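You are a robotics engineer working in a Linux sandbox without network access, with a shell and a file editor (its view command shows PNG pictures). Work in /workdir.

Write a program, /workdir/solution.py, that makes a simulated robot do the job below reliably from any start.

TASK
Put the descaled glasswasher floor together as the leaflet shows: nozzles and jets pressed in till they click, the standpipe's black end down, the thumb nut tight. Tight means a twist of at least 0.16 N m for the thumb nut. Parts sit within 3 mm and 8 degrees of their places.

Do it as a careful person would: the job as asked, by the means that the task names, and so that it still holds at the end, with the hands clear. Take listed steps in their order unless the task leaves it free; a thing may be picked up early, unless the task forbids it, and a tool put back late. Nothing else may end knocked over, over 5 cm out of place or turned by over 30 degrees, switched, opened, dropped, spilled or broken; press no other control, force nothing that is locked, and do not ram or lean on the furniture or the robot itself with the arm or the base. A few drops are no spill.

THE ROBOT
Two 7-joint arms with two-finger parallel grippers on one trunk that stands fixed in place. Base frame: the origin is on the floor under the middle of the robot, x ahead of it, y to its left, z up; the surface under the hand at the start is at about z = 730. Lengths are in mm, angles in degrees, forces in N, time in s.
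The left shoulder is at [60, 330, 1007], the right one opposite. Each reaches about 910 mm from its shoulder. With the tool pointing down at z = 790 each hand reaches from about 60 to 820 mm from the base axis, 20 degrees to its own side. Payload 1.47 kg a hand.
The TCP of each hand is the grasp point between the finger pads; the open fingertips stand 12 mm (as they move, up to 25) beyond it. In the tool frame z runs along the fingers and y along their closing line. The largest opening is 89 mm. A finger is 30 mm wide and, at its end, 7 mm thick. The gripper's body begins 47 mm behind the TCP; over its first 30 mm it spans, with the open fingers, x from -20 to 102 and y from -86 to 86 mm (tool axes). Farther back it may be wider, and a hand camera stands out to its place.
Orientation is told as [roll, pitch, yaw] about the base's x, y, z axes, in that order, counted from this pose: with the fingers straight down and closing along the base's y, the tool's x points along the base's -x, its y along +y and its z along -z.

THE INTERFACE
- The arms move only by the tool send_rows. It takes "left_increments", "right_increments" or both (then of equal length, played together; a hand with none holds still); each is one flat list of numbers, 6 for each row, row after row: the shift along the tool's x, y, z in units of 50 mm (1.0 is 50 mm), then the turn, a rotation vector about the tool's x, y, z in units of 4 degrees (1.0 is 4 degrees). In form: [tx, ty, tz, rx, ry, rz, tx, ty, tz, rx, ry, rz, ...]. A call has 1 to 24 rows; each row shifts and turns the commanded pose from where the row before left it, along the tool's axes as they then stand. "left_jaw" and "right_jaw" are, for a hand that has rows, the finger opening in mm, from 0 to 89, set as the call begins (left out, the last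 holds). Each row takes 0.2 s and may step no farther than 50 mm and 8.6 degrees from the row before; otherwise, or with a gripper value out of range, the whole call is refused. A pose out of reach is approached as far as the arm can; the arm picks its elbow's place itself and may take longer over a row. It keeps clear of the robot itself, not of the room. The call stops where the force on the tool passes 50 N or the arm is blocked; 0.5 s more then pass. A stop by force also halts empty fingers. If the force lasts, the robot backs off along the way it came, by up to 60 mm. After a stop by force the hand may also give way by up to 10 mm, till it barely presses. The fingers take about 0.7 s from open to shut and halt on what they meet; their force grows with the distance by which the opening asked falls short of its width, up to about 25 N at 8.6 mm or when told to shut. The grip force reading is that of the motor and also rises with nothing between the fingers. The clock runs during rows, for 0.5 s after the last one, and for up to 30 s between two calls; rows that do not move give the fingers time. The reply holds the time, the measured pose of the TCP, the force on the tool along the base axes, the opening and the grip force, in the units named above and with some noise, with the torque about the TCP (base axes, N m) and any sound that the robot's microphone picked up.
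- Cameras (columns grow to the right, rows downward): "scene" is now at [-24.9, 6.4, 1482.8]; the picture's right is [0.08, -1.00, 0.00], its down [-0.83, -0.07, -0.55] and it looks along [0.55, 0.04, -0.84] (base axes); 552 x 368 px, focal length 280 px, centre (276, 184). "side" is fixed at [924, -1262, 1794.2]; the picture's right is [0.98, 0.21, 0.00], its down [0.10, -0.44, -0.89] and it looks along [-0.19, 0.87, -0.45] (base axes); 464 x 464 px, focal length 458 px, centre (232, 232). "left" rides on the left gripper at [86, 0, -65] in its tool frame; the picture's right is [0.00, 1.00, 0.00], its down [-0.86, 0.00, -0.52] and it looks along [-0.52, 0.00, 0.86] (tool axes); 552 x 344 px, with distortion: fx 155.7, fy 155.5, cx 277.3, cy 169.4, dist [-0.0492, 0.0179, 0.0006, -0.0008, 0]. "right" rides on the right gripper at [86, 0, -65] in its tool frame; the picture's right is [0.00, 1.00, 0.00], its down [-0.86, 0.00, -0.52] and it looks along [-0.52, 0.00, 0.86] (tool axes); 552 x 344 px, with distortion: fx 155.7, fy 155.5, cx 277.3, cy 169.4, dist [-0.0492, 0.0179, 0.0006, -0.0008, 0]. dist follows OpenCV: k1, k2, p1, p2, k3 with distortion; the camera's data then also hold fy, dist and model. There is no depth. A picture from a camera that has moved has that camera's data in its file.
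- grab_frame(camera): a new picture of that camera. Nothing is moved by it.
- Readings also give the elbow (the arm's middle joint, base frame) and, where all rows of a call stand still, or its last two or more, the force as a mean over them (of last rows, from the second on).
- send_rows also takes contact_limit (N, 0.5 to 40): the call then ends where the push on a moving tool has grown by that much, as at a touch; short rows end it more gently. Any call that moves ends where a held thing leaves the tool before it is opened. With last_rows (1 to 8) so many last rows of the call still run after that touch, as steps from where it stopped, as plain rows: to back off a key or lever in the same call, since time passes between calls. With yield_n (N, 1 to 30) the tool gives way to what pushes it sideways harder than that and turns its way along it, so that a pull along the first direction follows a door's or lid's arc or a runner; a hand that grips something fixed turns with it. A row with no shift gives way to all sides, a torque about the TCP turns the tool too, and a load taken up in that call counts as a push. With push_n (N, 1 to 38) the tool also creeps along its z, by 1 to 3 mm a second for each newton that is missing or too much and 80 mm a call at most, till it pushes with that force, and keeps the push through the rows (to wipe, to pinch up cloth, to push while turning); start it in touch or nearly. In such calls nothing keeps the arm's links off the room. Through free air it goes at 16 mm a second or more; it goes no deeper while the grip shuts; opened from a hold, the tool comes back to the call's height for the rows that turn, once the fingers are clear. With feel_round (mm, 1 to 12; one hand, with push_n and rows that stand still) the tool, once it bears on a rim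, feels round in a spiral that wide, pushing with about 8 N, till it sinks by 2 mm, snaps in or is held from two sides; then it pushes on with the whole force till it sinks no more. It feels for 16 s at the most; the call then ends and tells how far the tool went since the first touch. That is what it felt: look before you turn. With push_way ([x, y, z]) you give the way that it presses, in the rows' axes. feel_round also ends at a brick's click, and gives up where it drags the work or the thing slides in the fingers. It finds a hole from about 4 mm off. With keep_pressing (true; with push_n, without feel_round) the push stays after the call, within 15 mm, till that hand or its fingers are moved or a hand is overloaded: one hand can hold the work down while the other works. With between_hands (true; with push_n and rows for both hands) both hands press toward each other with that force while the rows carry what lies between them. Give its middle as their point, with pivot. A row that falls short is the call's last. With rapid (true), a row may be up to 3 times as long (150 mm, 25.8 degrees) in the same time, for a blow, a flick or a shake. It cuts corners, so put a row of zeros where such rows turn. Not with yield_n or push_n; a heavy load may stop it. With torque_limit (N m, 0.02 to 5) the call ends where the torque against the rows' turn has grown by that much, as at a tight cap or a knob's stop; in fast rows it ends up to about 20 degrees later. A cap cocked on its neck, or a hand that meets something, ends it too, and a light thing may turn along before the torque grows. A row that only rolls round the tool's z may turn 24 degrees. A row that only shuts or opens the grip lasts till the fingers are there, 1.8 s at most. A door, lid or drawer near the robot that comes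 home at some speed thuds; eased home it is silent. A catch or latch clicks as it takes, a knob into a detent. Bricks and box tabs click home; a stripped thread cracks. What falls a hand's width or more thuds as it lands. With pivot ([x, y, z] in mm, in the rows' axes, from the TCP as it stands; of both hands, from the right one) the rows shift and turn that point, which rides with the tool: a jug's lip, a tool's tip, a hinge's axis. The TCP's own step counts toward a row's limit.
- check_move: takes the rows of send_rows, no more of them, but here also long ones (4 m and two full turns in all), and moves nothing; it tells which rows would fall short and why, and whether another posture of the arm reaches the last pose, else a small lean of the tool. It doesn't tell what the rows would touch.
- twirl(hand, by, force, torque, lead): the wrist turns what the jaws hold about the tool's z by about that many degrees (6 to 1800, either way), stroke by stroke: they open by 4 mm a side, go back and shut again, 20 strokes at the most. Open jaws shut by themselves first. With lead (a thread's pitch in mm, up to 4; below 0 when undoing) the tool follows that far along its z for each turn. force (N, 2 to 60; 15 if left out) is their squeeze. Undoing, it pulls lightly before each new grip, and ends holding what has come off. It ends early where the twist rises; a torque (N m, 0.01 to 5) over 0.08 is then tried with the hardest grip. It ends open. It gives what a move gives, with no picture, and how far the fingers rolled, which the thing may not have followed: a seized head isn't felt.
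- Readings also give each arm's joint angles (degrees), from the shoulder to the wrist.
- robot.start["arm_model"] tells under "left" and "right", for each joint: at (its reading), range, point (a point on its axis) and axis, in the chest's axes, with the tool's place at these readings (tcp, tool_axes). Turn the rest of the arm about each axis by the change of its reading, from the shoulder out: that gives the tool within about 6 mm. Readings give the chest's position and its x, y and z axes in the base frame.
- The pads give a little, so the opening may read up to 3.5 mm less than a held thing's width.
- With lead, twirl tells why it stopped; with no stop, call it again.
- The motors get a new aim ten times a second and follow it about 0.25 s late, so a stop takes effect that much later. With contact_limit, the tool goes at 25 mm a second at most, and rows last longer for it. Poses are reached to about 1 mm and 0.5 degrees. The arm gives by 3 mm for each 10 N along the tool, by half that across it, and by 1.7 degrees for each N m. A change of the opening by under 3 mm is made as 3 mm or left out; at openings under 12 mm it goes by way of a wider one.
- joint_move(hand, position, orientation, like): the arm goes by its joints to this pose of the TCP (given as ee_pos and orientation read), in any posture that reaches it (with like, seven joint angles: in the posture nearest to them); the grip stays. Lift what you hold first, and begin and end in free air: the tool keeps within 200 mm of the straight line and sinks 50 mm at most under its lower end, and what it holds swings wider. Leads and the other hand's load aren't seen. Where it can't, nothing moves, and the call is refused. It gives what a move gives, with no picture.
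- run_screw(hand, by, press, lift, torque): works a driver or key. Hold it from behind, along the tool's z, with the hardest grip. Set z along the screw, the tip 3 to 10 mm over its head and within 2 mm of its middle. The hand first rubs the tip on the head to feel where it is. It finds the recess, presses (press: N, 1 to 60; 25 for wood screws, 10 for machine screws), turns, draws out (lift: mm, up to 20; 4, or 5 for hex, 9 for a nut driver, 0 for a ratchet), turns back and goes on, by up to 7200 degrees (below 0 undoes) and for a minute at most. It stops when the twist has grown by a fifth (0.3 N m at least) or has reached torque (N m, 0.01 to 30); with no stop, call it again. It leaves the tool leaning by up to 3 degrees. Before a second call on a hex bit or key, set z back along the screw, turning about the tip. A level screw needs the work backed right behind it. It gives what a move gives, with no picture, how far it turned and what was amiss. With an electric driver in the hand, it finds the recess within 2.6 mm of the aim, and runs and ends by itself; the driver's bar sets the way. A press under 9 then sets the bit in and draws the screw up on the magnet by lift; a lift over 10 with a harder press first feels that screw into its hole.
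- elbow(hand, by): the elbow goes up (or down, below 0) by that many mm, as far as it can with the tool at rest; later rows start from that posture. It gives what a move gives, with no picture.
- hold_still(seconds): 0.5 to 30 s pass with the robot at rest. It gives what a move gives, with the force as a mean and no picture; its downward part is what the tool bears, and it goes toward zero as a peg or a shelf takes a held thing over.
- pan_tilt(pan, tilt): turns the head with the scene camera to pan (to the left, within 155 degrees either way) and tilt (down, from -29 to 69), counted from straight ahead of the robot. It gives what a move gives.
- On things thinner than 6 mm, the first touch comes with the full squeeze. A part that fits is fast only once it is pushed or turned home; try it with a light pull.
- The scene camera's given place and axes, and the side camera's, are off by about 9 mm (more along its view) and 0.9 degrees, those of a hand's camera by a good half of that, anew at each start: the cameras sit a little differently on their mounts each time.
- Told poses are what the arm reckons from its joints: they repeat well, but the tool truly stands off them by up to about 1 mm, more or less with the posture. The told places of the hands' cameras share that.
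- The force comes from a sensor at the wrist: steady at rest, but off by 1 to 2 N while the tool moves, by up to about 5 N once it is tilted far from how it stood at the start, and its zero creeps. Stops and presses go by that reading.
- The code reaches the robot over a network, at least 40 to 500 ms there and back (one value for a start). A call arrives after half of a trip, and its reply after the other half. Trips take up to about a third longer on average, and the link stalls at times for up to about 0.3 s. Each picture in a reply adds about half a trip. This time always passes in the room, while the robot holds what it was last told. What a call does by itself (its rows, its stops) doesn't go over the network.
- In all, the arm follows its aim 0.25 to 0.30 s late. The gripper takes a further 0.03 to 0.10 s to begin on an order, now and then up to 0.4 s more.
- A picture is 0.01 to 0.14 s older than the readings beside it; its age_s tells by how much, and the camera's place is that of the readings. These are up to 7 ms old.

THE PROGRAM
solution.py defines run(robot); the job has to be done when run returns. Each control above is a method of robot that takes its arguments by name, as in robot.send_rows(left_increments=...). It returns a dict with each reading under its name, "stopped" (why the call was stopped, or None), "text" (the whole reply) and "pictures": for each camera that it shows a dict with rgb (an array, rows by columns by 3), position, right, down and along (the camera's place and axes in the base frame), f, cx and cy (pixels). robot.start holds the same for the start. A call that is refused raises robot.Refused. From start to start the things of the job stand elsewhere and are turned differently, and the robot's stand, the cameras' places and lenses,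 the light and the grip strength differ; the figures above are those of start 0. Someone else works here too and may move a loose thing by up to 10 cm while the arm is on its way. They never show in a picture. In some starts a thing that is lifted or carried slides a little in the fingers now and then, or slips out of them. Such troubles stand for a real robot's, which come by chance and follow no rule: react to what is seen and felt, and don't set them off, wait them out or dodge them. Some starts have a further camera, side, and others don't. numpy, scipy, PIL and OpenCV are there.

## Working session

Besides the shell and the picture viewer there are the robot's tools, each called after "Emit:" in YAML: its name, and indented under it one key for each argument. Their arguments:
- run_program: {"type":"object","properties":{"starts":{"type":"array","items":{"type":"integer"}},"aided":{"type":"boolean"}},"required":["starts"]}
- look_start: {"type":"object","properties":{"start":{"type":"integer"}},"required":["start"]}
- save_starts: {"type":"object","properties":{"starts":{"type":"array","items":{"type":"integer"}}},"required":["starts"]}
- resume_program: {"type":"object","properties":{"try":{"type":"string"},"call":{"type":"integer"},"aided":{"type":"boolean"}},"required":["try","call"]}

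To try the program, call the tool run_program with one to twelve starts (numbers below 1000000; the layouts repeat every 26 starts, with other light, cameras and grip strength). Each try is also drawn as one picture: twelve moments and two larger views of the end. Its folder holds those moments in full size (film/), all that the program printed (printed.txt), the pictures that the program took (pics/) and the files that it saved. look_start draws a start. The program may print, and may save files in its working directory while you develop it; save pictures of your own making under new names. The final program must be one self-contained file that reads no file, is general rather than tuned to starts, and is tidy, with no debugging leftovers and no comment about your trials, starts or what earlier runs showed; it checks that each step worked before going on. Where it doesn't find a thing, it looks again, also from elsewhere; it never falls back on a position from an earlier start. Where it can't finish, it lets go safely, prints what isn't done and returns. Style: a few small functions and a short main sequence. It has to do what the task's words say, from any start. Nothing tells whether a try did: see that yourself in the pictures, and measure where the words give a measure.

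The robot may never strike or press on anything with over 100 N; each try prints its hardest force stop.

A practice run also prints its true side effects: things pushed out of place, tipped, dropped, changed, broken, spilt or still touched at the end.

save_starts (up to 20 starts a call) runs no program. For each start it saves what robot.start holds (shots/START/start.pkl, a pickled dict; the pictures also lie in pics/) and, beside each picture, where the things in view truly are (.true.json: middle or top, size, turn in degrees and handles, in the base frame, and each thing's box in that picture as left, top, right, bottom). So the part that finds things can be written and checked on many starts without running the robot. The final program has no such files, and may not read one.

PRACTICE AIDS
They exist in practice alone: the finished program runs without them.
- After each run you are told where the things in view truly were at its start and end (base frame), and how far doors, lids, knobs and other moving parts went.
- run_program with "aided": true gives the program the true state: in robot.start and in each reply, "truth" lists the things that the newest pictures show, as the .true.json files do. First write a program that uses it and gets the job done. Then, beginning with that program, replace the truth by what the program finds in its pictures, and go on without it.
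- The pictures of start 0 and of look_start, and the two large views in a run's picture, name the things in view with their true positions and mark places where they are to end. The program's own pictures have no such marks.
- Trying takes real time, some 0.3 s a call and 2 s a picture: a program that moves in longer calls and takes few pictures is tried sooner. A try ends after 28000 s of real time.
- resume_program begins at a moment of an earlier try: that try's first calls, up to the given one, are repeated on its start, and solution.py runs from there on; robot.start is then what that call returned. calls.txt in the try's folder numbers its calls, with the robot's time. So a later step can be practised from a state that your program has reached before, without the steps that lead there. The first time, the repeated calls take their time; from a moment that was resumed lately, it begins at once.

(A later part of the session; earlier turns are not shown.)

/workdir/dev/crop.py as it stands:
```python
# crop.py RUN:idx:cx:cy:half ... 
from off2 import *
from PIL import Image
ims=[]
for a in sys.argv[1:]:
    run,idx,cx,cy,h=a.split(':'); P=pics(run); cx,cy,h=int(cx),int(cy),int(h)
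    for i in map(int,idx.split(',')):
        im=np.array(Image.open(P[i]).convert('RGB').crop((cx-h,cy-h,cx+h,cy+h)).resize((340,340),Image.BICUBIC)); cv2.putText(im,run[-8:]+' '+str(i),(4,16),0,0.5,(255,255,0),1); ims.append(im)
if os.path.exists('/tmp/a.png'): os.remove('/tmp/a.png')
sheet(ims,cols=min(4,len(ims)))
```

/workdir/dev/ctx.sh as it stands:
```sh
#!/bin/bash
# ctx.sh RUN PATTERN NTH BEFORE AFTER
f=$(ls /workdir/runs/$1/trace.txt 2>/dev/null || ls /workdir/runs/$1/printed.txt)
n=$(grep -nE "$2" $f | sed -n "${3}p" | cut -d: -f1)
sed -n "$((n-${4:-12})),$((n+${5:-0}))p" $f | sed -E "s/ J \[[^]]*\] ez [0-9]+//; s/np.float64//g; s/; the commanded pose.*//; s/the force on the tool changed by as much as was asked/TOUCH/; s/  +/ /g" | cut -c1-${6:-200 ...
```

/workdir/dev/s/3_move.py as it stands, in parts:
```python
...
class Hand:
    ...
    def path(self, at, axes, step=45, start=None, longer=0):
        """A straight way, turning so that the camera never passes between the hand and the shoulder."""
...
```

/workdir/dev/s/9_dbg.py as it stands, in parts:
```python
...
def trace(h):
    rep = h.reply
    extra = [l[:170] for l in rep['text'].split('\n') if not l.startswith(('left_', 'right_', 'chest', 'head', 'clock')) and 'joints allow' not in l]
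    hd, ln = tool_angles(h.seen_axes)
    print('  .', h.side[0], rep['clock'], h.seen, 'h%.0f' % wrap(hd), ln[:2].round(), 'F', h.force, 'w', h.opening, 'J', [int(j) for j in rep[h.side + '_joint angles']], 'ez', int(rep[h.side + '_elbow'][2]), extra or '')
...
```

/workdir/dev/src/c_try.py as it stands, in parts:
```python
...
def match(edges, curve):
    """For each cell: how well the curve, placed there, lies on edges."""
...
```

```bash
cd /workdir/dev; cat > st2.py <<'E'
import sys,re,glob,os,numpy as np
for pat in sys.argv[1:]:
  for d in sorted(glob.glob(f'/workdir/runs/{pat}*')):
    f=d+'/trace.txt' if os.path.exists(d+'/trace.txt') else d+'/printed.txt'
    o=[];cur='';sl=[];pr=[];snap=False
    def flush():
        global sl,pr,snap
        if sl: o.append('%s[%.1f %s%d/%.0fN]'%('' if snap else 'X',sl[-1][0],'' if pr else 'nodrop ',len(pr),max([p[5] for p in pr] or [0])))
        sl=[];pr=[];snap=False
    for l in open(f):
        m=re.match(r'PLAN (nozzle|jet) .*\((-?\d+), 0\)',l)
        if m: cur=m[1][0]+m[2]
        if l.startswith('  TOUCH'): flush(); o.append('| '+cur+' t%.1f'%float(re.findall(r'-?[\d.]+',l)[2]))
        if l.startswith('  ARM'): flush()
        if l.startswith('    slide'): sl.append([float(x) for x in re.findall(r'-?[\d.]+',l)])
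        if l.startswith('    press'): pr.append([float(x) for x in re.findall(r'-?[\d.]+',l)])
        if 'snap' in l: snap=True
    flush(); print(os.path.basename(d),' '.join(o))
E
python3 st2.py 027 028; ./ctx.sh 028_start7 "no clear" 1 60 0 | grep -E "PLAN|WAY"; ./ctx.sh 028_start7 "no clear" 1 100 0 | grep -E "PLAN"; ./ctx.sh 028_start2 "SET DOWN" 5 16 14 | cut -c1-150
```

```text
027_start3 | n-115 t-0.2 [-0.1 11/14N] | n115 t0.3 [0.2 12/14N] | n-60 t0.0 [-0.5 10/13N] | n60 t-0.2 X[2.7 nodrop 0/0N] X[1.4 nodrop 0/0N] [-1.0 11/14N] | j112 t-0.5 [-0.3 20/13N] | j-112 t0.6 [0.4 20/14N] | j-55 t-1.0 [-0.1 16/14N] | j55 t0.2 [-0.0 16/13N]
028_start0 | n-115 t-0.1 [0.1 10/13N] | n115 t0.1 [0.1 10/13N] | n-60 t0.2 X[3.7 nodrop 0/0N] X[4.5 nodrop 0/0N] X[3.6 nodrop 0/0N] | n-60 t-0.4 X[4.5 nodrop 0/0N] | n60 t0.4 [-0.1 12/13N] | n-60 t0.0 [-0.3 10/14N] | j112 t-2.1 [0.5 19/14N] | j-112 t0.3 [0.8 19/14N] | j-55 t0.1 [0.3 15/13N] | j55 t0.2 [1.1 14/12N]
028_start1 
028_start10 | n-115 t0.3 [-0.0 14/13N] | n-60 t-0.2 [-1.4 13/14N] | n60 t0.3 X[3.6 nodrop 0/0N] X[4.0 nodrop 0/0N] [1.7 14/14N] | n115 t0.2 [0.3 16/14N] | j-112 t0.6 [0.3 20/14N] | j112 t-0.9 [1.0 21/14N] | j-55 t-0.0 [0.5 17/15N] | j55 t-1.2 [1.4 17/14N]
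028_start11 | n-115 t-0.1 X[1.1 nodrop 0/0N] [0.5 13/14N] | n115 t0.1 [-1.4 15/14N] | n60 t-0.1 [-1.1 14/13N] | n-60 t0.2 [1.3 12/13N] | j-112 t-0.5 [0.0 20/14N] | j112 t0.8 [0.2 20/13N] | j-55 t1.3 [1.6 16/14N] | j55 t0.5 [-0.1 16/14N]
028_start2 | n-115 t-0.1 X[5.1 nodrop 0/0N] X[4.1 nodrop 0/0N] [-0.3 13/13N] | n-60 t-0.4 [-0.1 13/14N] | n60 t-0.2 [0.4 14/13N] | n115 t0.3 [1.0 17/14N] | j-112 t-1.6 [0.4 20/14N] | j112 t-1.3 X[0.5 24/16N] X[-0.7 24/17N] X[4.4 nodrop 0/0N] | j112 t-0.1 X[1.8 24/18N] | j112 t0.6 [0.3 21/15N] | j55 t-2.0 X[0.1 24/22N] X[3.7 nodrop 0/0N] X[1.3 23/23N] | j55 t-0.2 X[0.4 24/23N] | j55 t-0.1 [0.2 16/13N] | j-55 t-1.3 [0.8 15/13N]
028_start5 | n-115 t0.2 [0.9 12/13N] | n-60 t0.0 [-1.0 12/13N] | n60 t-0.0 [1.4 14/13N] | n115 t-0.2 [0.4 16/14N] | j-112 t-1.1 [0.0 22/16N] | j112 t-0.7 X[1.0 nodrop 0/0N] [0.4 22/14N] | j-55 t-0.0 [0.1 18/14N] | j55 t-1.6 [1.7 18/15N]
028_start7 | n-115 t-0.0 [-0.9 15/14N] | n-60 t1.4 [-0.9 15/14N] | n60 t-0.6 X[3.7 nodrop 0/0N] [0.3 15/13N]
028_start8 | n-115 t-0.2 [-0.2 14/13N] | n-60 t0.1 [-1.6 12/13N] | n115 t-0.3 [-0.4 16/13N] | n60 t0.2 X[4.6 nodrop 0/0N] [1.9 14/14N] | j112 t-0.5 [1.5 22/15N] | j-112 t1.1 [0.1 21/13N] | j55 t0.5 [0.6 18/14N] | j-55 t-0.8 [1.1 17/12N]
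 WAY 0 0 0
PLAN nozzle 0 8.9 left lean 20 h 15 gap 16 0.0 ((8.9), 20, (60, 0), (370.9914398449207))
 . r 1550.1 [ 401.1 -449.4 999.9] h0 [-0. -0.] F [-1.7 -1. -0.7] w 40.7 
DONE washer 18 clock 1455.3 1550.1
 WAY 0 0 0
 . r 1554.3 [ 794.8 -183.7 807.7] h-27 [-13. -27.] F [-1.9 -1.2 -0.6] w 69.6 
 . r 1556.1 [ 794.7 -182.5 806.1] h-27 [-14. -27.] F [-1.9 -1.1 -0.6] w 69.6 
 . picture 125
 LOCATE thumb nut 0 [ 859.25 -217.47 0. ] [0.87]
PLAN thumb nut 0 inf right lean 40 h 15 gap 16 0.0 None
 WAY 0 0 0
 . r 1559.5 [ 854.4 -217.6 817.4] h15 [ 10. -38.] F [-1.9 -1.4 -0.7] w 47.7 
 . r 1561.3 [ 854.5 -218.6 817.4] h15 [ 10. -38.] F [-1.8 -1.2 -0.5] w 47.7 
 . picture 126
 LOCATE thumb nut 0 [ 859.31 -217.5 0. ] [1.]
 . r 1562.3 [ 854.7 -218.1 792.1] h15 [ 10. -38.] F [-1.7 -1.2 -0.9] w 47.7 
 . r 1564.3 [ 854.9 -218.3 761.7] h15 [ 10. -38.] F [-1.8 -1.1 -0.7] w 47.7 
 . r 1565.7 [ 854.8 -218.7 761.8] h15 [ 10. -38.] F [-1.9 -1.5 -0.4] w 31.8 
SET DOWN 720.0 -230.0 15
 WAY 0 0 0
 . r 1574.7 [ 715.2 -231.2 776. ] h15 [ 10. -38.] F [-1.9 -0.9 -1.9] w 31.8 
 . r 1576.5 [ 715.9 -231.1 762. ] h15 [ 10. -39.] F [-2.1 -1.3 0.6] w 31.8 
 . r 1577.7 [ 715.6 -231. 760.9] h15 [ 10. -39.] F [-1.6 -0.9 -0.8] w 44.0 
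 WAY 25 25 0
 . r 1578.8 [ 714.8 -230.7 784.7] h15 [ 10. -38.] F [-1. -0.8 -1.1] w 44.0 
 . r 1581.4 [ 707.4 -218.9 841.2] h-42 [-10. -11.] F [-1.8 -1.2 -0.7] w 69.9 
 . r 1582.3 [ 706.9 -218.4 815.9] h-41 [-10. -11.] F [-1.7 -1. -0.7] w 69.9 
 . r 1583.3 [ 707.2 -218.5 816.3] h-41 [-10. -11.] F [-1.7 -1. -0.7] w 69.9 
 . picture 127
 LOCATE thumb nut 0 [ 720.93 -230.11 15. ] [0.85]
PLAN thumb nut 0 2.1 right lean 0 h 15 gap 16 0.0 ((2.1), 0, (0, 0), 30)
 WAY 0 0 0
 . r 1586.1 [ 720.8 -230. 813.4] h15 [0. 0.] F [-1.6 -0.9 -0.8] w 48.1 
```

```bash
cd /workdir/dev; grep -E "picture|HELD jet|TOUCH|OFFERED|DONE jet|Trying" /workdir/runs/028_start2/printed.txt | awk '/OFFERED/{f=1} f' | paste -sd' ' | sed 's/  \. picture/\nP/g' | sed -E 's/ +/ /g' | grep -E "[A-Z]{3}" | cut -c1-110 | head -32; python3 crop.py 028_start2:69,70,71:278:200:34 028_start2:77,78,79,80,81,92,96,97,98:278:200:34;  ./ctx.sh 028_start2 "HAND OVER" 2 3 26 | cut -c1-130
```

```text
 OFFERED [-1.67 -0.72] [0.69] 
P 71 HELD jet [-0.73 -0.45] [0.76] TOUCH [-0.59 0.76 -1.62] [-1.9 -0.9 0.7] 
P 72 HELD jet [ 0.8 -0.35] [0.84] DONE jet 14 clock 793.5 838.3 
P 77 OFFERED [-1.7 -1.21] [0.68] 
P 78 HELD jet [-0.37 -0.28] [0.72] TOUCH [ 0.08 -0.04 -1.28] [-1.3 -0.9 0.4] 
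P 79 HELD jet [0.53 0. ] [0.74] 
P 80 HELD jet [1.66 1.36] [0.69] 
P 81 HELD jet [-0.03 0.67] [0.59] 
P 82 HELD jet [-1.23 -2.52] [0.72] TOUCH [-0.39 -0.52 -0.1 ] [-1. -0.9 0.6] 
P 83 HELD jet [-0.1 0.51] [0.73] Trying again: the jet does not click in 
P 92 HELD jet [ 0.5 -0.82] [0.72] TOUCH [-0.49 0.1 0.59] [-1.4 -0.8 0.4] 
P 93 HELD jet [-0.35 -0.18] [0.72] DONE jet 15 clock 1052.5 1130.5 
P 96 OFFERED [-1.26 -0.78] [0.67] 
P 97 HELD jet [-0.51 0.13] [0.73] TOUCH [-0.69 -0.54 -1.98] [-1.3 -0.7 0.6] 
P 98 HELD jet [0.88 0.15] [0.79] 
P 99 HELD jet [ 0.04 -0.6 ] [0.78] 
P 100 HELD jet [0.25 0.32] [0.72] 
P 101 HELD jet [-0.02 -0.15] [0.67] TOUCH [-0.28 0.09 -0.2 ] [-1.8 -0.5 0.3] 
P 102 HELD jet [0.11 0.13] [0.76] Trying again: the jet does not click in 
P 111 HELD jet [-0.21 -0.2 ] [0.79] TOUCH [-0.49 0.32 -0.1 ] [-1.7 -1.2 0.3] 
P 112 HELD jet [-0.01 -0.35] [0.78] DONE jet 16 clock 1324.7 1395.8 
P 117 OFFERED [-1.17 -1.85] [0.72] 
P 118 HELD jet [-0.29 -0.41] [0.48] TOUCH [ 1.85 -2.11 -1.29] [-2.3 -1.3 0.5] 
P 119 HELD jet [ 0.63 -0.11] [0.54] DONE jet 17 clock 1455.3 1497.5 
 . l 865.8 [498.1 288.5 786.3] h0 [-0. -0.] F [ 0.2 -0.1 0. ] w 22.9 
 . l 867.8 [498. 288.5 756.1] h0 [-0. -0.] F [ 0.3 0. -0.2] w 22.9 
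 . l 869.0 [498. 288.5 756.2] h0 [-0. -0.] F [ 0.2 -0.1 0.2] w 7.0 
HAND OVER [530. 120. 830.]
 WAY 0 0 0
 . l 873.1 [530.8 139.3 837.1] h90 [-45. -0.] F [ 0.1 0.4 -0.1] w 7.0 
 WAY 0 0 0
 . r 875.9 [530. 16.3 933.1] h-4 [ 44. -11.] F [-1. -1.4 0.1] w 38.1 
 . r 876.9 [530.8 75.7 874. ] h-4 [ 44. -11.] F [-1.2 -0.9 0.3] w 38.1 
 . r 877.9 [530.3 75.8 872.3] h-4 [ 44. -11.] F [-1.1 -0.9 0. ] w 38.1 
 . picture 77
 OFFERED [-1.7 -1.21] [0.68]
 . r 879.6 [527.8 93.2 855.3] h-4 [ 44. -11.] F [-1.5 -0.9 0. ] w 38.1 
 . r 881.0 [528.1 93.3 855.3] h-4 [ 44. -11.] F [-0.9 -0.5 0.2] w 14.1 
 . l 882.2 [530.4 139.3 837. ] h90 [-45. -0.] F [ 0.3 0.1 -0.1] w 30.7 
 . l 883.2 [530.1 181.7 879.7] h90 [-45. -0.] F [ 0.1 0. -0.3] w 30.7 
 WAY 0 0 0
 . l 886.8 [ 400.6 449.7 1000.5] h-0 [-0. 0.] F [0.1 0. 0. ] w 30.7 
 . l 888.0 [399.8 450.1 999.6] h0 [-0. -0.] F [ 0.1 -0.1 -0.1] w 30.7 
 WAY 50 0 0
 . r 889.1 [527.8 92.8 904.2] h-4 [ 44. -11.] F [-1.4 -1.1 -0.1] w 14.1 
 . r 891.5 [658.2 -8.9 919.8] h41 [ 6. -8.] F [-1.6 -0.8 -0.2] w 14.1 
 . r 892.5 [658.1 -9.1 919.9] h40 [ 7. -8.] F [-1.3 -0.7 -0.3] w 14.1 
 . picture 78
 HELD jet [-0.37 -0.28] [0.72]
 . r 893.8 [658.1 -8.3 910.2] h40 [ 7. -8.] F [-1.5 -0.9 0.1] w 14.1 
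 . r 895.6 [658.2 -8.1 903.5] h40 [ 7. -8.] F [-1.3 -0.9 0.4] w 14.1 ["stopped in row 7 (right hand): TOUCH
 TOUCH [ 0.08 -0.04 -1.28] [-1.3 -0.9 0.4]
 . r 896.6 [657.6 -8.6 917.9] h41 [ 6. -8.] F [-1.2 -0.9 -0.4] w 14.1 
 WAY 0 0 0
```

View /tmp/a.png

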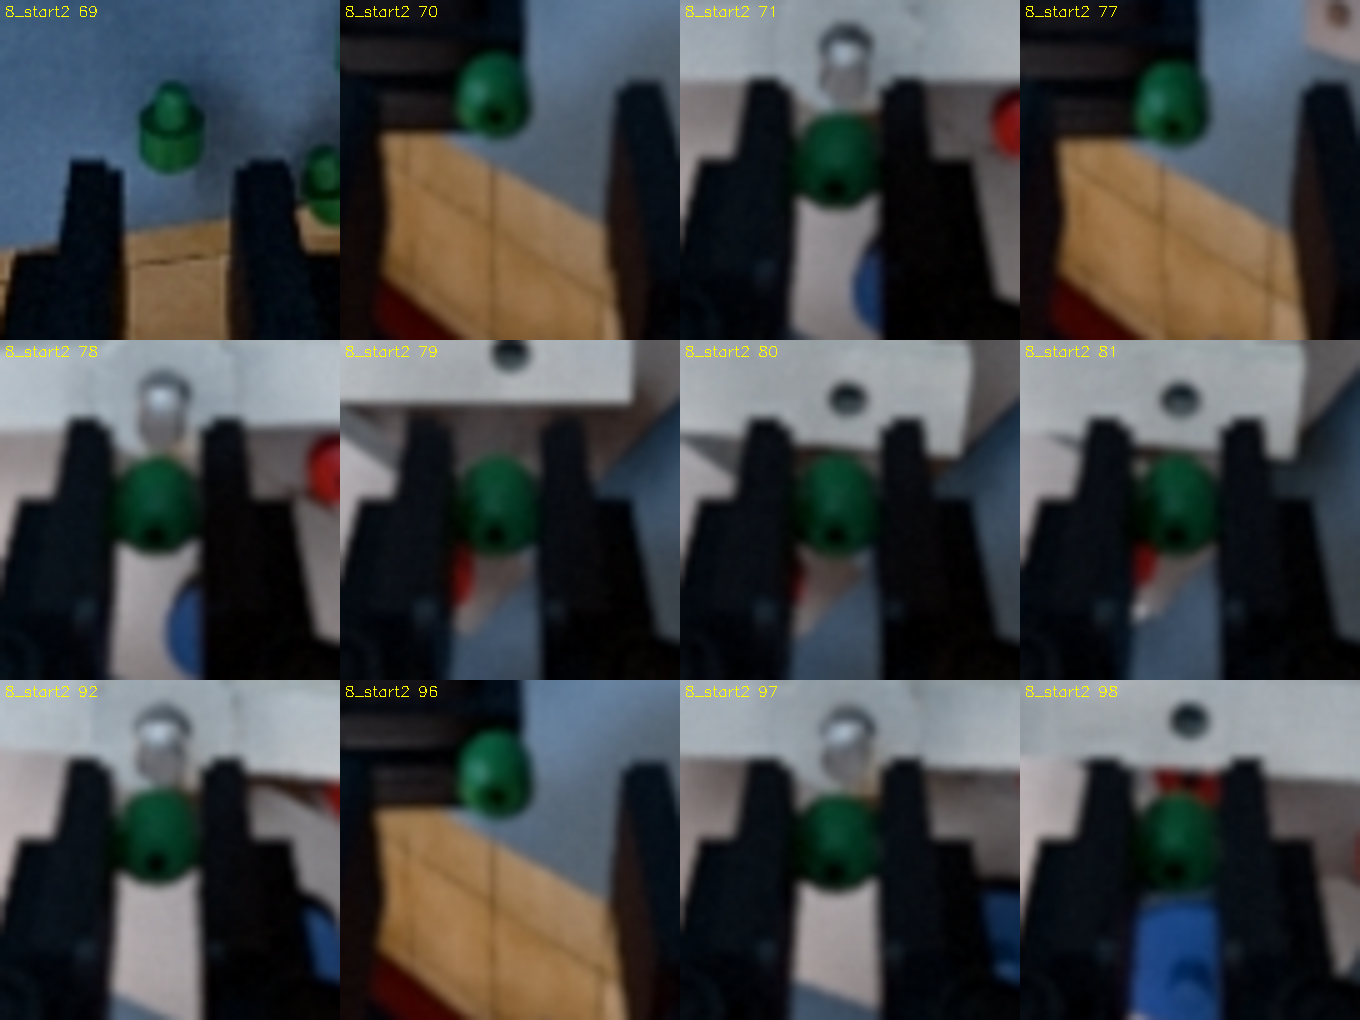

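```bash
cd /workdir/dev; wc -l s/*; cat build.sh; cat s/1_base.py
```

```text
  166 s/1_base.py
  356 s/2_see.py
  309 s/3_move.py
  397 s/4_job.py
   25 s/9_dbg.py
 1253 total
#!/bin/bash
# build.sh [extra file]: development build
cd /workdir/dev; cat s/[1-9]*.py $1 > ../solution.py
"""Puts the glasswasher floor together in the order of the leaflet.

Lengths are in mm and angles in degrees. A part's own frame has its origin in the middle of its bottom and z up its axis.
"""
from typing import NamedTuple

import cv2
import numpy as np
from scipy.optimize import least_squares
from scipy.spatial.transform import Rotation

TABLE, PLATE, SPINDLE = 730.0, 765.0, 868.0
UP = np.array([0.0, 0.0, 1.0])
norm = np.linalg.norm


class Kind(NamedTuple):
    name: str
    count: int
    profile: tuple      # (height, radius) from the bottom up
    colour: tuple       # log of red/green, blue/green and green, against the table
    seat: float         # height of its bottom when fitted
    grip: float         # the fingertips hold it this far above its bottom
    bore: float = 0
    bar: tuple = ()     # an arm's half width, thickness and holes' radius
    holes: tuple = ()   # where these holes lie along the arm


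PIPE = Kind('standpipe', 1, ((0, 15), (58, 15)), (0.23, -0.18, 0.38), 737, 36, 11)
CUP = Kind('filter cup', 2, ((0, 24), (40, 24)), (0.18, -0.1, -0.1), 737, 30.5, 21)
LID = Kind('strainer lid', 2, ((0, 20), (7, 20), (7, 26), (11, 26), (11, 7), (23, 7)), (-0.5, 0.32, -0.35), 770, 13)
BUSH = Kind('bush', 1, ((0, 16), (15, 16)), (0.46, -1.35, -0.18), 785, 4, 5.5)
WASH = Kind('wash arm', 1, ((0, 22), (18, 22)), (0.15, -0.1, 0.25), 800, 4, 5.5, (15, 14, 4.45), (-115, -60, 60, 115))
NOZZLE = Kind('nozzle', 4, ((0, 3.3), (1.2, 4.4), (8, 4.4), (8, 9), (17, 9), (20, 5.4)), (1.3, 0, -1), 806, 9.7)
SPACER = Kind('spacer', 1, ((0, 13), (14, 13)), (0.18, 0.03, -1.15), 818, 3, 5.5)
RINSE = Kind('rinse arm', 1, ((0, 17), (17, 17)), (0.2, -0.15, 0.45), 832, 4, 5.5, (10, 13, 3.6), (-112, -55, 55, 112))
JET = Kind('jet', 4, ((0, 2.5), (1.2, 3.5), (8, 3.5), (8, 7), (17, 7), (20, 4.2)), (-0.68, -0.41, -0.31), 837, 9.7)
WASHER = Kind('washer', 1, ((0, 14.5), (8, 14.5)), (1.43, -0.14, -0.94), 849, 2, 5.5)
NUT = Kind('thumb nut', 1, ((0, 16), (16, 16)), (0.24, -0.16, 0.13), 857, 4, 5.2)
KINDS = PIPE, CUP, LID, BUSH, WASH, NOZZLE, SPACER, RINSE, JET, WASHER, NUT
SMALL, CARRIER = {WASH: NOZZLE, RINSE: JET}, {NOZZLE: WASH, JET: RINSE}
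CUP_HOLES, PIPE_HOLE = ((100, -85), (-100, -85)), (90, 85)


class Trouble(Exception):
    """A step that did not work."""


# ---------------------------------------------------------------- geometry

def wrap(angle, period=360):
    return (angle + period / 2) % period - period / 2


def way(heading):
    return np.array([np.cos(np.radians(heading)), np.sin(np.radians(heading)), 0.0])


def heading_of(v):
    return np.degrees(np.arctan2(v[1], v[0]))


def turned(vector):
    return Rotation.from_rotvec(vector, degrees=True).as_matrix()


def tool_axes(heading, lean=0.0):
    """Tool pointing down with its camera toward the heading, then leaning its tip that way."""
    return turned(heading * UP) @ np.diag([1.0, -1.0, -1.0]) @ turned([0, lean, 0])


def tool_angles(axes):
    """The tool's heading, and the rotation vector that tips it from straight down."""
    swing = np.array([axes[1, 2], -axes[0, 2], 0])
    swing *= np.degrees(np.arctan2(norm(swing), -axes[2, 2])) / (norm(swing) + 1e-12)
    return heading_of(turned(-swing) @ axes[:, 0]), swing


def fingertip(opening):
    """How far the fingertips stand beyond the TCP."""
    return np.sqrt(55 ** 2 - (opening / 2 - 9) ** 2) - 30.15


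def circle(centre, radius, n=24):
    """A curve is an array of rows [point, tangent]."""
    a = np.arange(n) * 2 * np.pi / n
    out = np.column_stack([np.cos(a), np.sin(a), 0 * a])
    return np.stack([centre + radius * out, np.cross(UP, out)], 1)


def segment(a, b, step):
    a, b = np.array(a, float), np.array(b, float)
    n = int(norm(b - a) / step) + 1
    t = (np.arange(n)[:, None] + 0.5) / n
    return np.stack([a + t * (b - a), 0 * t + (b - a) / norm(b - a)], 1)


def rectangle(x, y, z, step=10):
    corners = [[-x, -y, z], [x, -y, z], [x, y, z], [-x, y, z], [-x, -y, z]]
    return np.vstack([segment(a, b, step) for a, b in zip(corners, corners[1:])])


def moved(curve, origin, frame):
    return curve @ frame.T + [origin, [0, 0, 0]]


def placed(curve, x, y, heading):
    return moved(curve, [x, y, 0], turned(heading * UP))


def outline(kind, eye, filled=()):
    """The edges that a part shows to a point, all in its own frame. Some holes of an arm may be filled."""
    z, r = np.array(kind.profile, float).T
    curves = [circle([0, 0, h], radius, int(10 + 1.5 * radius)) for h, radius in kind.profile]
    for (a, radius), (b, above) in zip(kind.profile, kind.profile[1:]):
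        if b - a > 3 and radius == above and norm(eye[:2]) > radius:
            for side in (1, -1):
                out = radius * way(heading_of(eye) + side * np.degrees(np.arccos(radius / norm(eye[:2]))))
                curves.append(segment(out + a * UP, out + b * UP, 3))
    curve = np.vstack(curves)
    rays = (eye - curve[:, 0]) / norm(eye - curve[:, 0], axis=1, keepdims=True)
    probes = curve[:, None, 0] + np.array([-30, -15, -8, -4, -2, -0.7, 0.7, 2, 4, 8, 15, 30])[:, None] * rays[:, None]
    hidden = (norm(probes[..., :2], axis=2) < np.interp(probes[..., 2], z, r, 0, 0) - 0.1).any(1)
    top = z[-1] * (eye[2] > 0)
    curves = [curve[~hidden & (curve[:, 0, 2] != top)], curve[curve[:, 0, 2] == top]]
    if kind.bore:
        curves.append(circle([0, 0, top], kind.bore, int(10 + 1.5 * kind.bore)))
    if kind.bar:
        half, thick, bore = kind.bar
        low = rectangle(135, half, 0)
        bar = np.vstack([rectangle(135, half, thick), low[np.sum((eye - low[:, 0]) * np.cross(low[:, 1], UP), 1) > 20]])
        curves = curves[1:] + [bar[abs(bar[:, 0, 0]) > r[0] + 4]]
        for x in kind.holes:
            foot = np.array([x, 0, thick - 8])
            head = outline(SMALL[kind], eye - foot)[::2] + [foot, [0, 0, 0]]
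            curves.append(head[head[:, 0, 2] >= thick] if x in filled else circle([x, 0, thick], bore, 14))
    return np.vstack(curves)


class Part:
    """A part at rest on a level: upright (tilt 0), lying with its top toward the heading (90) or upside down (180)."""

    def __init__(self, kind, x, y, heading=0.0, tilt=0, level=TABLE):
        self.kind, self.x, self.y, self.heading, self.tilt, self.level = kind, x, y, heading, tilt, level
        self.length, self.radius = np.max(kind.profile, 0)
        self.frame = turned(heading * UP) @ turned([0, tilt, 0])
        self.middle = np.array([x, y, level + (self.radius if tilt == 90 else self.length / 2)])
        self.origin = self.middle - self.length / 2 * self.frame[:, 2]

    def at(self, x, y, heading):
        return Part(self.kind, x, y, heading, self.tilt, self.level)

    def blocks(self):
        """Level outlines with everything of the part under them."""
        top = 2 * self.middle[2] - self.level
        if self.tilt == 90:
            shapes = [rectangle(self.length / 2, self.radius, top, 2)]
        else:
            shapes = [circle([0, 0, top], self.radius)]
        if self.kind.bar:
            shapes.append(rectangle(135, self.kind.bar[0], self.level + self.kind.bar[1], 4))
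        return [placed(shape, self.x, self.y, self.heading) for shape in shapes]


FLOOR = np.vstack([rectangle(150, 140, PLATE), circle([0, 0, PLATE], 31.8), circle([*PIPE_HOLE, PLATE], 15.3),
                   *[circle([*hole, PLATE], 24.6) for hole in CUP_HOLES]])
```

```bash
cd /workdir/dev; cat s/2_see.py
```

```text
# ---------------------------------------------------------------- pictures

class View:
    """A picture of a hand's camera, with the gripper masked out."""

    def __init__(self, picture, hand, opening):
        self.hand, self.opening = hand, opening
        self.rgb = cv2.GaussianBlur(picture['rgb'].astype(np.float32), (0, 0), 0.6)
        self.focal = np.array([picture['f'], picture.get('fy', picture['f'])])
        self.middle = np.array([picture['cx'], picture['cy']])
        self.dist = picture.get('dist', np.zeros(5))
        self.told = np.array(picture['position'], float)
        self.told_axes = np.column_stack([picture[k] for k in ('right', 'down', 'along')])
        self.axes = self.told_axes @ hand.mount_axes.T
        self.tcp = self.told - self.axes @ hand.mount
        self.mask_gripper()
        table = self.rgb[(self.free > 0) & (self.rgb[..., 2] > self.rgb[..., 0] + 12)]
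        tones = np.log((self.rgb + 8) / ((np.median(table, 0) if len(table) else 120) + 8))
        self.tones = np.float32(tones @ [[1, 0, 0], [-1, -1, 1], [0, 1, 0]])

    def mask_gripper(self):
        self.free = np.ones(self.rgb.shape[:2], np.float32)
        self.free[-80:] = 0
        for side in (1, -1):
            for low, high, thick in ((0, 19, 7), (19, 40, 13), (40, 70, 45)):
                corners = [[x, side * (self.opening / 2 + y), fingertip(self.opening) - z]
                           for x in (-15, 15) for y in (0, thick) for z in (low, high)]
                self.hide(self.tcp + corners @ self.axes.T)

    def hide(self, points):
        hull = cv2.convexHull(np.round(self.pixel(points)).astype(np.int32))
        cv2.fillConvexPoly(self.free, hull, 0)
        cv2.polylines(self.free, [hull], True, 0, 4)

    def camera(self):
        """The camera's place and axes, corrected for the way it sits on its mount."""
        return self.told + self.told_axes @ self.hand.eye[:3], self.told_axes @ turned(self.hand.eye[3:6])

    def pixel(self, points):
        place, axes = self.camera()
        d = (points - place) @ axes
        depth = np.maximum(d[..., 2], 0.35 * norm(d, axis=-1))
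        x, y = d[..., 0] / depth, d[..., 1] / depth
        k1, k2, p1, p2, k3 = self.dist
        r2 = x * x + y * y
        gain = 1 + r2 * (k1 + r2 * (k2 + r2 * k3)) + 2 * (p1 * y + p2 * x)
        return np.stack([x * gain + p2 * r2, y * gain + p1 * r2], -1) * self.focal + self.middle

    @staticmethod
    def read(image, pixels):
        values = cv2.remap(image, np.float32(pixels).reshape(-1, pixels.shape[-2], 2), None, cv2.INTER_LINEAR)
        return values.reshape(pixels.shape[:-1] + image.shape[2:])

    def normals(self, curve):
        pixels = self.pixel(curve[:, 0])
        along = self.pixel(curve[:, 0] + 0.1 * curve[:, 1]) - pixels
        along /= norm(along, axis=1, keepdims=True) + 1e-9
        return pixels, along[:, ::-1] * [1, -1]

    def contrast(self, curve):
        """How much the picture changes across a curve, from 0 to 1."""
        pixels, normals = self.normals(curve)
        seen = self.read(self.free, pixels) > 0.99
        change = norm(self.read(self.rgb, pixels + normals) - self.read(self.rgb, pixels - normals), axis=1)
        return np.sum(np.minimum(change / 30, 1)[seen]) / max(seen.sum(), 0.3 * len(seen))

    def edges(self, curve, reach):
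        """For each point of a curve: the nearest strong edge, its normal to the dark side and its weight (nan if hidden)."""
        pixels, normals = self.normals(curve)
        steps = np.arange(-reach - 0.75, reach + 0.8, 0.25)
        across = pixels[:, None] + steps[:, None] * normals[:, None]
        aside = normals[:, None, ::-1] * [0.7, -0.7]
        colours = sum(self.read(self.rgb, across + k * aside) for k in (-1, 0, 1)) / 3
        change, steps = colours[:, 4:] - colours[:, :-4], steps[3:-3]
        slope = norm(change, axis=2)
        a, b, c = slope[:, :-2], slope[:, 1:-1], slope[:, 2:]
        peaks = b * ((b >= a) & (b > c)) * np.exp(-0.5 * (steps / reach) ** 2)
        best = np.arange(len(curve)), peaks.argmax(1)
        shift = steps[best[1]] + 0.125 * np.clip((a - c)[best] / np.minimum((a - 2 * b + c)[best], -1e-6), -1, 1)
        weights = np.where(self.read(self.free, across).min(1) > 0.99, np.clip((peaks[best] - 2) / 12, 0, 1), np.nan)
        darker = np.where(change[:, 1:-1][best].sum(1) < 0, 1, -1)
        return pixels + shift[:, None] * normals, darker[:, None] * normals, weights


def fit(views, model, start, slack, reaches=(3, 2, 1.5)):
    """Fits a shape to the edges seen; model(view, values) gives that view's curve as a function of the values.

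    Gives the values and, for each view, the share of the curve that was found."""
    values = start = np.array(start, float)
    for reach in reaches:
        shapes = [model(view, values) for view in views]
        found = [view.edges(shape(values), reach) for view, shape in zip(views, shapes)]
        weights = np.nan_to_num(np.concatenate([weight for _, _, weight in found]))

        def misses(v):
            return [np.sum((view.pixel(shape(v)[:, 0]) - pixels) * normals, 1) + view.hand.eye[6]
                    for view, shape, (pixels, normals, _) in zip(views, shapes, found)]

        def errors(step):
            return np.r_[weights * np.concatenate(misses(values + step)), 0.3 * (values + step - start) / slack]

        values = values + least_squares(errors, 0 * values, loss='cauchy', f_scale=0.2 * reach, max_nfev=12).x
    return values, np.array([np.nansum(weight * (abs(miss) < 0.7)) / max(np.isfinite(weight).sum(), 0.3 * len(weight))
                             for miss, (_, _, weight) in zip(misses(values), found)])


def fit_part(views, kind, pose, start, slack, reaches=(3, 1.5, 1.5), filled=(), focus=None):
    """Fits pose(values) -> (origin, frame) of a part. Blur lets small parts look a little thinner or thicker."""
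    length, radius = np.max(kind.profile, 0)

    def model(view, values):
        origin, frame = pose(values[:-1])
        curve = outline(kind, frame.T @ (view.camera()[0] - origin), filled)
        if focus is not None:
            curve = np.vstack([curve] + 5 * [curve[abs(curve[:, 0, 0] - focus) < 26]])
        swell = (curve - length / 2 * UP) * [[0 if kind.bar else 1 / max(radius, 10)], [0]]
        return lambda v: moved(curve + v[-1] * swell, *pose(v[:-1]))

    values, found = fit(views, model, [*start, -0.1], np.r_[slack, 0.5], reaches)
    return values[:-1], found


def fit_floor(views, floor, reaches=(3, 2, 1.5)):
    return fit(views, lambda view, _: lambda v: placed(FLOOR, *v), floor, np.array([3, 3, 1]), reaches)


def calibrate(views, hands, floor):
    """Fits the plate's place together with each hand's eye: the camera's shift and turn on its mount, and its bloom."""
    def model(view, _):
        def shape(v):
            view.hand.eye = v[3:].reshape(2, 7)[hands.index(view.hand)]
            return placed(FLOOR, *v[:3])
        return shape

    slack = np.r_[20, 20, 10, [3, 3, 6, 0.4, 0.4, 0.4, 0.3] * 2]
    fits = [fit(views, model, np.r_[floor + a * UP, np.zeros(14)], slack, (8, 5, 3, 2, 1.5, 1.5)) for a in (0, 90, 180, 270)]
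    values, found = max(fits, key=lambda result: result[1].sum())
    print('CAL', values, found, np.array([r[1].mean() for r in fits]))  # dbg
    if found.min() < 0.3:
        raise Trouble('the floor plate was not found')
    hands[0].eye, hands[1].eye = values[3:].reshape(2, 7)
    return values[:3]


# ---------------------------------------------------------------- the table from above

CELL = 2.0
GRID = np.stack(np.meshgrid(np.arange(200, 1060, CELL), np.arange(-750, 750, CELL), indexing='ij'), -1)


def cells(points):
    return np.clip(np.round((points[..., :2] - GRID[0, 0]) / CELL), 0, np.array(GRID.shape[:2]) - 1).astype(np.int32)


def disc(radius):
    size = int(radius / CELL)
    return np.uint8(norm(np.mgrid[-size:size + 1, -size:size + 1], axis=0) * CELL <= radius)


def relief(blocks):
    """A map of heights."""
    heights = np.zeros(GRID.shape[:2], np.float32)
    for block in sorted(blocks, key=lambda block: block[0, 0, 2]):
        cv2.fillConvexPoly(heights, cv2.convexHull(cells(block[:, 0])[:, ::-1].copy()), block[0, 0, 2])
    return heights


def from_above(views, z):
    """The level z as all views show it together: its colours, and its edges by their doubled angle."""
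    points = np.dstack([GRID, np.full(GRID.shape[:2], z)])[::4, ::4]
    total = np.zeros(GRID.shape[:2] + (6,), np.float32)
    for view in views:
        rays = (points - view.told) / norm(points - view.told, axis=2, keepdims=True)
        coarse = np.dstack([view.pixel(points), rays[..., 2] ** 4 * (rays @ view.told_axes[:, 2] > 0.4)])
        fine = view.read(np.float32(coarse), np.mgrid[:GRID.shape[1], :GRID.shape[0]].T / 4)
        weight = view.read(view.free, fine[..., :2]) * fine[..., 2]
        colours = view.read(view.tones, fine[..., :2])
        dx, dy = np.gradient(colours * np.float32([0.8, 0.8, 1.7]), axis=(0, 1))
        edges = np.sum((dx + 1j * dy) ** 2, 2)
        edges /= abs(edges) + 0.01
        total += weight[..., None] * np.dstack([colours, edges.real, edges.imag, np.ones_like(weight)])
    colours = np.where(total[..., 5:] > 0.01, total[..., :3] / (total[..., 5:] + 1e-9), 9)
    return colours, total[..., 3:5] / (total[..., 5:] + 0.02)


def likeness(colours, colour):
    return np.exp(-0.5 * np.sum(((colours - colour) / (np.array([0.2, 0.2, 0.5]) + 0.25 * np.abs(colour))) ** 2, -1))


def gathered(image, curve, weights=1.0):
    """For each cell: the mean of the image along the curve, placed there."""
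    offsets = np.round(curve[:, 0, :2] / CELL).astype(int)
    size = abs(offsets).max(0)
    stencil = np.zeros(2 * size + 1)
    np.add.at(stencil, tuple((offsets + size).T), weights / len(curve))
    return cv2.filter2D(np.float32(image), -1, stencil, borderType=cv2.BORDER_CONSTANT)


def search(level, rim, face, colour, headings=(0,)):
    """For each cell: how well a thing with that rim and coloured face shows there, and at which heading."""
    colours, edges = level
    alike = likeness(colours, colour)
    best, angle = np.zeros((2,) + GRID.shape[:2])
    for heading in headings:
        curve = placed(rim, 0, 0, heading)
        across = -(curve[:, 1, 0] + 1j * curve[:, 1, 1]) ** 2
        score = gathered(edges[..., 0], curve, across.real) + gathered(edges[..., 1], curve, across.imag)
        score *= gathered(alike, placed(face, 0, 0, heading))
        best, angle = np.maximum(best, score), np.where(score > best, heading, angle)
    return best, angle


def peak(scores, angles, allowed=1):
    cell = np.unravel_index((scores * allowed).argmax(), scores.shape)
    return (scores * allowed)[cell], np.r_[GRID[cell], angles[cell]]


def find_table(views):
    colours, _ = from_above(views, TABLE)
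    blue = cv2.morphologyEx(np.uint8(norm(colours[..., :2], axis=2) < 0.2) * (colours[..., 2] > -1), cv2.MORPH_OPEN, disc(6))
    patches = cv2.findContours(blue, cv2.RETR_EXTERNAL, cv2.CHAIN_APPROX_SIMPLE)[0]
    patches = [patch for patch in patches if cv2.contourArea(patch) * CELL ** 2 > 150 ** 2]
    if not patches:
        raise Trouble('the table was not found')
    return cv2.fillConvexPoly(0 * blue, cv2.convexHull(np.vstack(patches)), 1)


def find_floor(views, headings):
    colours, edges = from_above(views, PLATE)
    level = colours, cv2.GaussianBlur(edges, (0, 0), 1.5)
    return peak(*search(level, FLOOR, rectangle(130, 50, 0), (0.15, -0.1, 0.3), headings))[1]


def find_leaflet(views, free):
    """The standing leaflet, as steps that rise from the foot of its front."""
    foot, face = segment([0, -210, 0], [0, 210, 0], 4), segment([9, -210, 0], [9, 210, 0], 4)
    colours, edges = from_above(views, TABLE + 2)
    level = colours, cv2.GaussianBlur(edges, (0, 0), 1)
    score, place = peak(*search(level, foot, face, (0.45, -0.35, 0.15), np.arange(-40, 40, 1.5)), free)
    print('LEAF', place, round(score, 2))  # dbg
    if score < 0.05:
        raise Trouble('the leaflet was not found')
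    return [placed(rectangle(97 * (1 - k / 20), 215, TABLE + 13.3 * (k + 1), 4) + [[97, 0, 0], [0, 0, 0]], *place) for k in range(20)]


def find_rack(views, free):
    rim = rectangle(115, 45, TABLE + 14, 4)
    score, place = peak(*search(from_above(views, TABLE + 14), rim, rectangle(100, 10, 0), (0.1, -0.05, -0.45), range(0, 180, 2)), free)
    print('RACK', place, round(score, 2))  # dbg
    return [placed(rim, *place)] if score > 0.15 else []


def part_scores(views, kind, level):
    length, radius = np.max(kind.profile, 0)
    if kind.bar:
        rim = np.vstack([rectangle(135, kind.bar[0], 0, 5), circle([0, 0, 0], radius), circle([0, 0, 0], kind.bore, 12)])
        face = rectangle(130, kind.bar[0] - 5, 0)
        return search(from_above(views, level + kind.bar[1]), rim, face, kind.colour, np.arange(0, 180, 1.5))
    if kind in CARRIER:
        rim, face = circle([0, 0, 0], radius), circle([0, 0, 0], radius / 2)
        return search(from_above(views, level + (13 if kind is NOZZLE else 8)), rim, face, kind.colour)
    top, inner = (11, 7) if kind is LID else (length, kind.bore)
    rim = np.vstack([circle([0, 0, 0], r, int(2 * r) + 6) for r in (radius, inner)])
    return search(from_above(views, level + top), rim, circle([0, 0, 0], (radius + inner) / 2), kind.colour)


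def find_parts(views, kinds, free, level=TABLE):
    """Finds one part for each entry of kinds, the clearest first."""
    scores = {kind: part_scores(views, kind, level) for kind in set(kinds)}
    kinds, parts = list(kinds), []
    while kinds:
        kind = max(kinds, key=lambda kind: peak(*scores[kind], free)[0] * (2 if kind.bar else 1))
        score, place = peak(*scores[kind], free)
        if score < 0.08:
            break
        kinds.remove(kind)
        parts.append(Part(kind, *place, level=level))
        free = free * (cv2.dilate(relief(parts[-1].blocks()), disc(6)) == 0)
        parts[-1].score = score  # dbg
    for part in parts: part.second = peak(*scores[part.kind], free)[0]  # dbg
    return parts


# ---------------------------------------------------------------- parts from close by

def shadow(view, part, corner, size):
    """The share of each pixel of a patch that a part covers."""
    rings = view.pixel(np.array([moved(circle([0, 0, h], r, 16), part.origin, part.frame)[:, 0] for h, r in part.kind.profile]))
    rings = np.round((rings - corner + 0.5) * 4 - 0.5).astype(np.int32)
    image = np.zeros((4 * size, 4 * size), np.float32)
    for a, b in zip(rings, rings[1:]):
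        cv2.fillConvexPoly(image, cv2.convexHull(np.vstack([a, b])), 1)
    return cv2.GaussianBlur(cv2.resize(image, (size, size), interpolation=cv2.INTER_AREA), (0, 0), 1)


def find_rest(views, part, size=64):
    """Tells from its coloured patch whether a part stands, lies or is upside down."""
    patches = []
    for view in views:
        corner = np.round(view.pixel(part.middle)).astype(int) - size // 2
        pixels = corner + np.mgrid[:size, :size].T
        off = norm(view.read(view.tones, pixels)[..., :2] - part.kind.colour[:2], axis=2) / norm(part.kind.colour[:2])
        patches.append((view, corner, np.clip(1.6 - 1.8 * off, 0, 1), view.read(view.free, pixels)))

    def miss(place, tilt):
        guess = Part(part.kind, *place, tilt, part.level)
        return np.concatenate([((shadow(view, guess, corner, size) - seen) * free).ravel() for view, corner, seen, free in patches])

    results = []
    for tilt, heading in [(0, 0), (180, 0)] + [(90, a) for a in range(0, 360, 45)]:
        place = np.array([part.x, part.y, heading], float)
        for _ in range(7):
            slopes = np.column_stack([(miss(place + d, tilt) - miss(place - d, tilt)) / 2 for d in np.diag([1, 1, 8.0])])
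            place -= np.linalg.solve(slopes.T @ slopes + 0.1 * np.eye(3), slopes.T @ miss(place, tilt)) * [1, 1, 8]
        results.append((np.sum(miss(place, tilt) ** 2), *place, tilt))
    print('  REST', [(round(float(r[0])), r[4], int(r[3] % 360)) for r in sorted(results)[:6]])  # dbg
    return Part(part.kind, *min(results)[1:], part.level)


def locate(views, part):
    """Measures how a loose part rests; the last view has to show it there."""
    if part.kind in CARRIER:
        part = find_rest(views, part)
    else:
        views = views[-1:]

    def pose(v):
        return part.at(*v).origin, part.at(*v).frame

    turns = part.kind.bar or part.tilt == 90
    reaches = (2, 1.5) if part.kind in CARRIER else (5, 3, 1.5)
    place, found = fit_part(views, part.kind, pose, [part.x, part.y, part.heading], [3, 3, 8 if turns else 0.01], reaches)
    print('  LOCATE', part.kind.name, part.tilt, place, found)  # dbg
    if found[-1] < 0.35:
        raise Trouble(f'the {part.kind.name} is not where it was')
    return part.at(*place)


def measure_arm(view, arm, filled, focus=None):
    """An arm on the spindle turns freely and may stay tipped a little."""
    def pose(v):
        frame = turned(v[2] * UP) @ turned([0, v[3], 0])
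        return np.array([v[0], v[1], arm.level + 9 + 0.25 * abs(v[3])]) - 9 * frame[:, 2], frame

    curve, fits = outline(arm.kind, arm.frame.T @ (view.told - arm.origin), filled), []
    for tip in (0, -2.5, 2.5):
        start = max(([arm.x, arm.y, arm.heading + a, tip] for a in np.arange(-25, 25, 0.5)),
                    key=lambda v: view.contrast(moved(curve, *pose(v))))
        fits.append(fit_part([view], arm.kind, pose, start, [0.7, 0.7, 5, 1.5], (2, 1.5, 1.5), filled, focus))
    values, found = max(fits, key=lambda result: result[1][0] - 0.01 * abs(result[0][3]))
    print('  ARM', values, found, [(round(float(v[3]), 1), round(float(f[0]), 2)) for v, f in fits])  # dbg
    if found[0] < 0.2:
        raise Trouble(f'the {arm.kind.name} does not show on the spindle')
    return arm.at(*values[:3])
```

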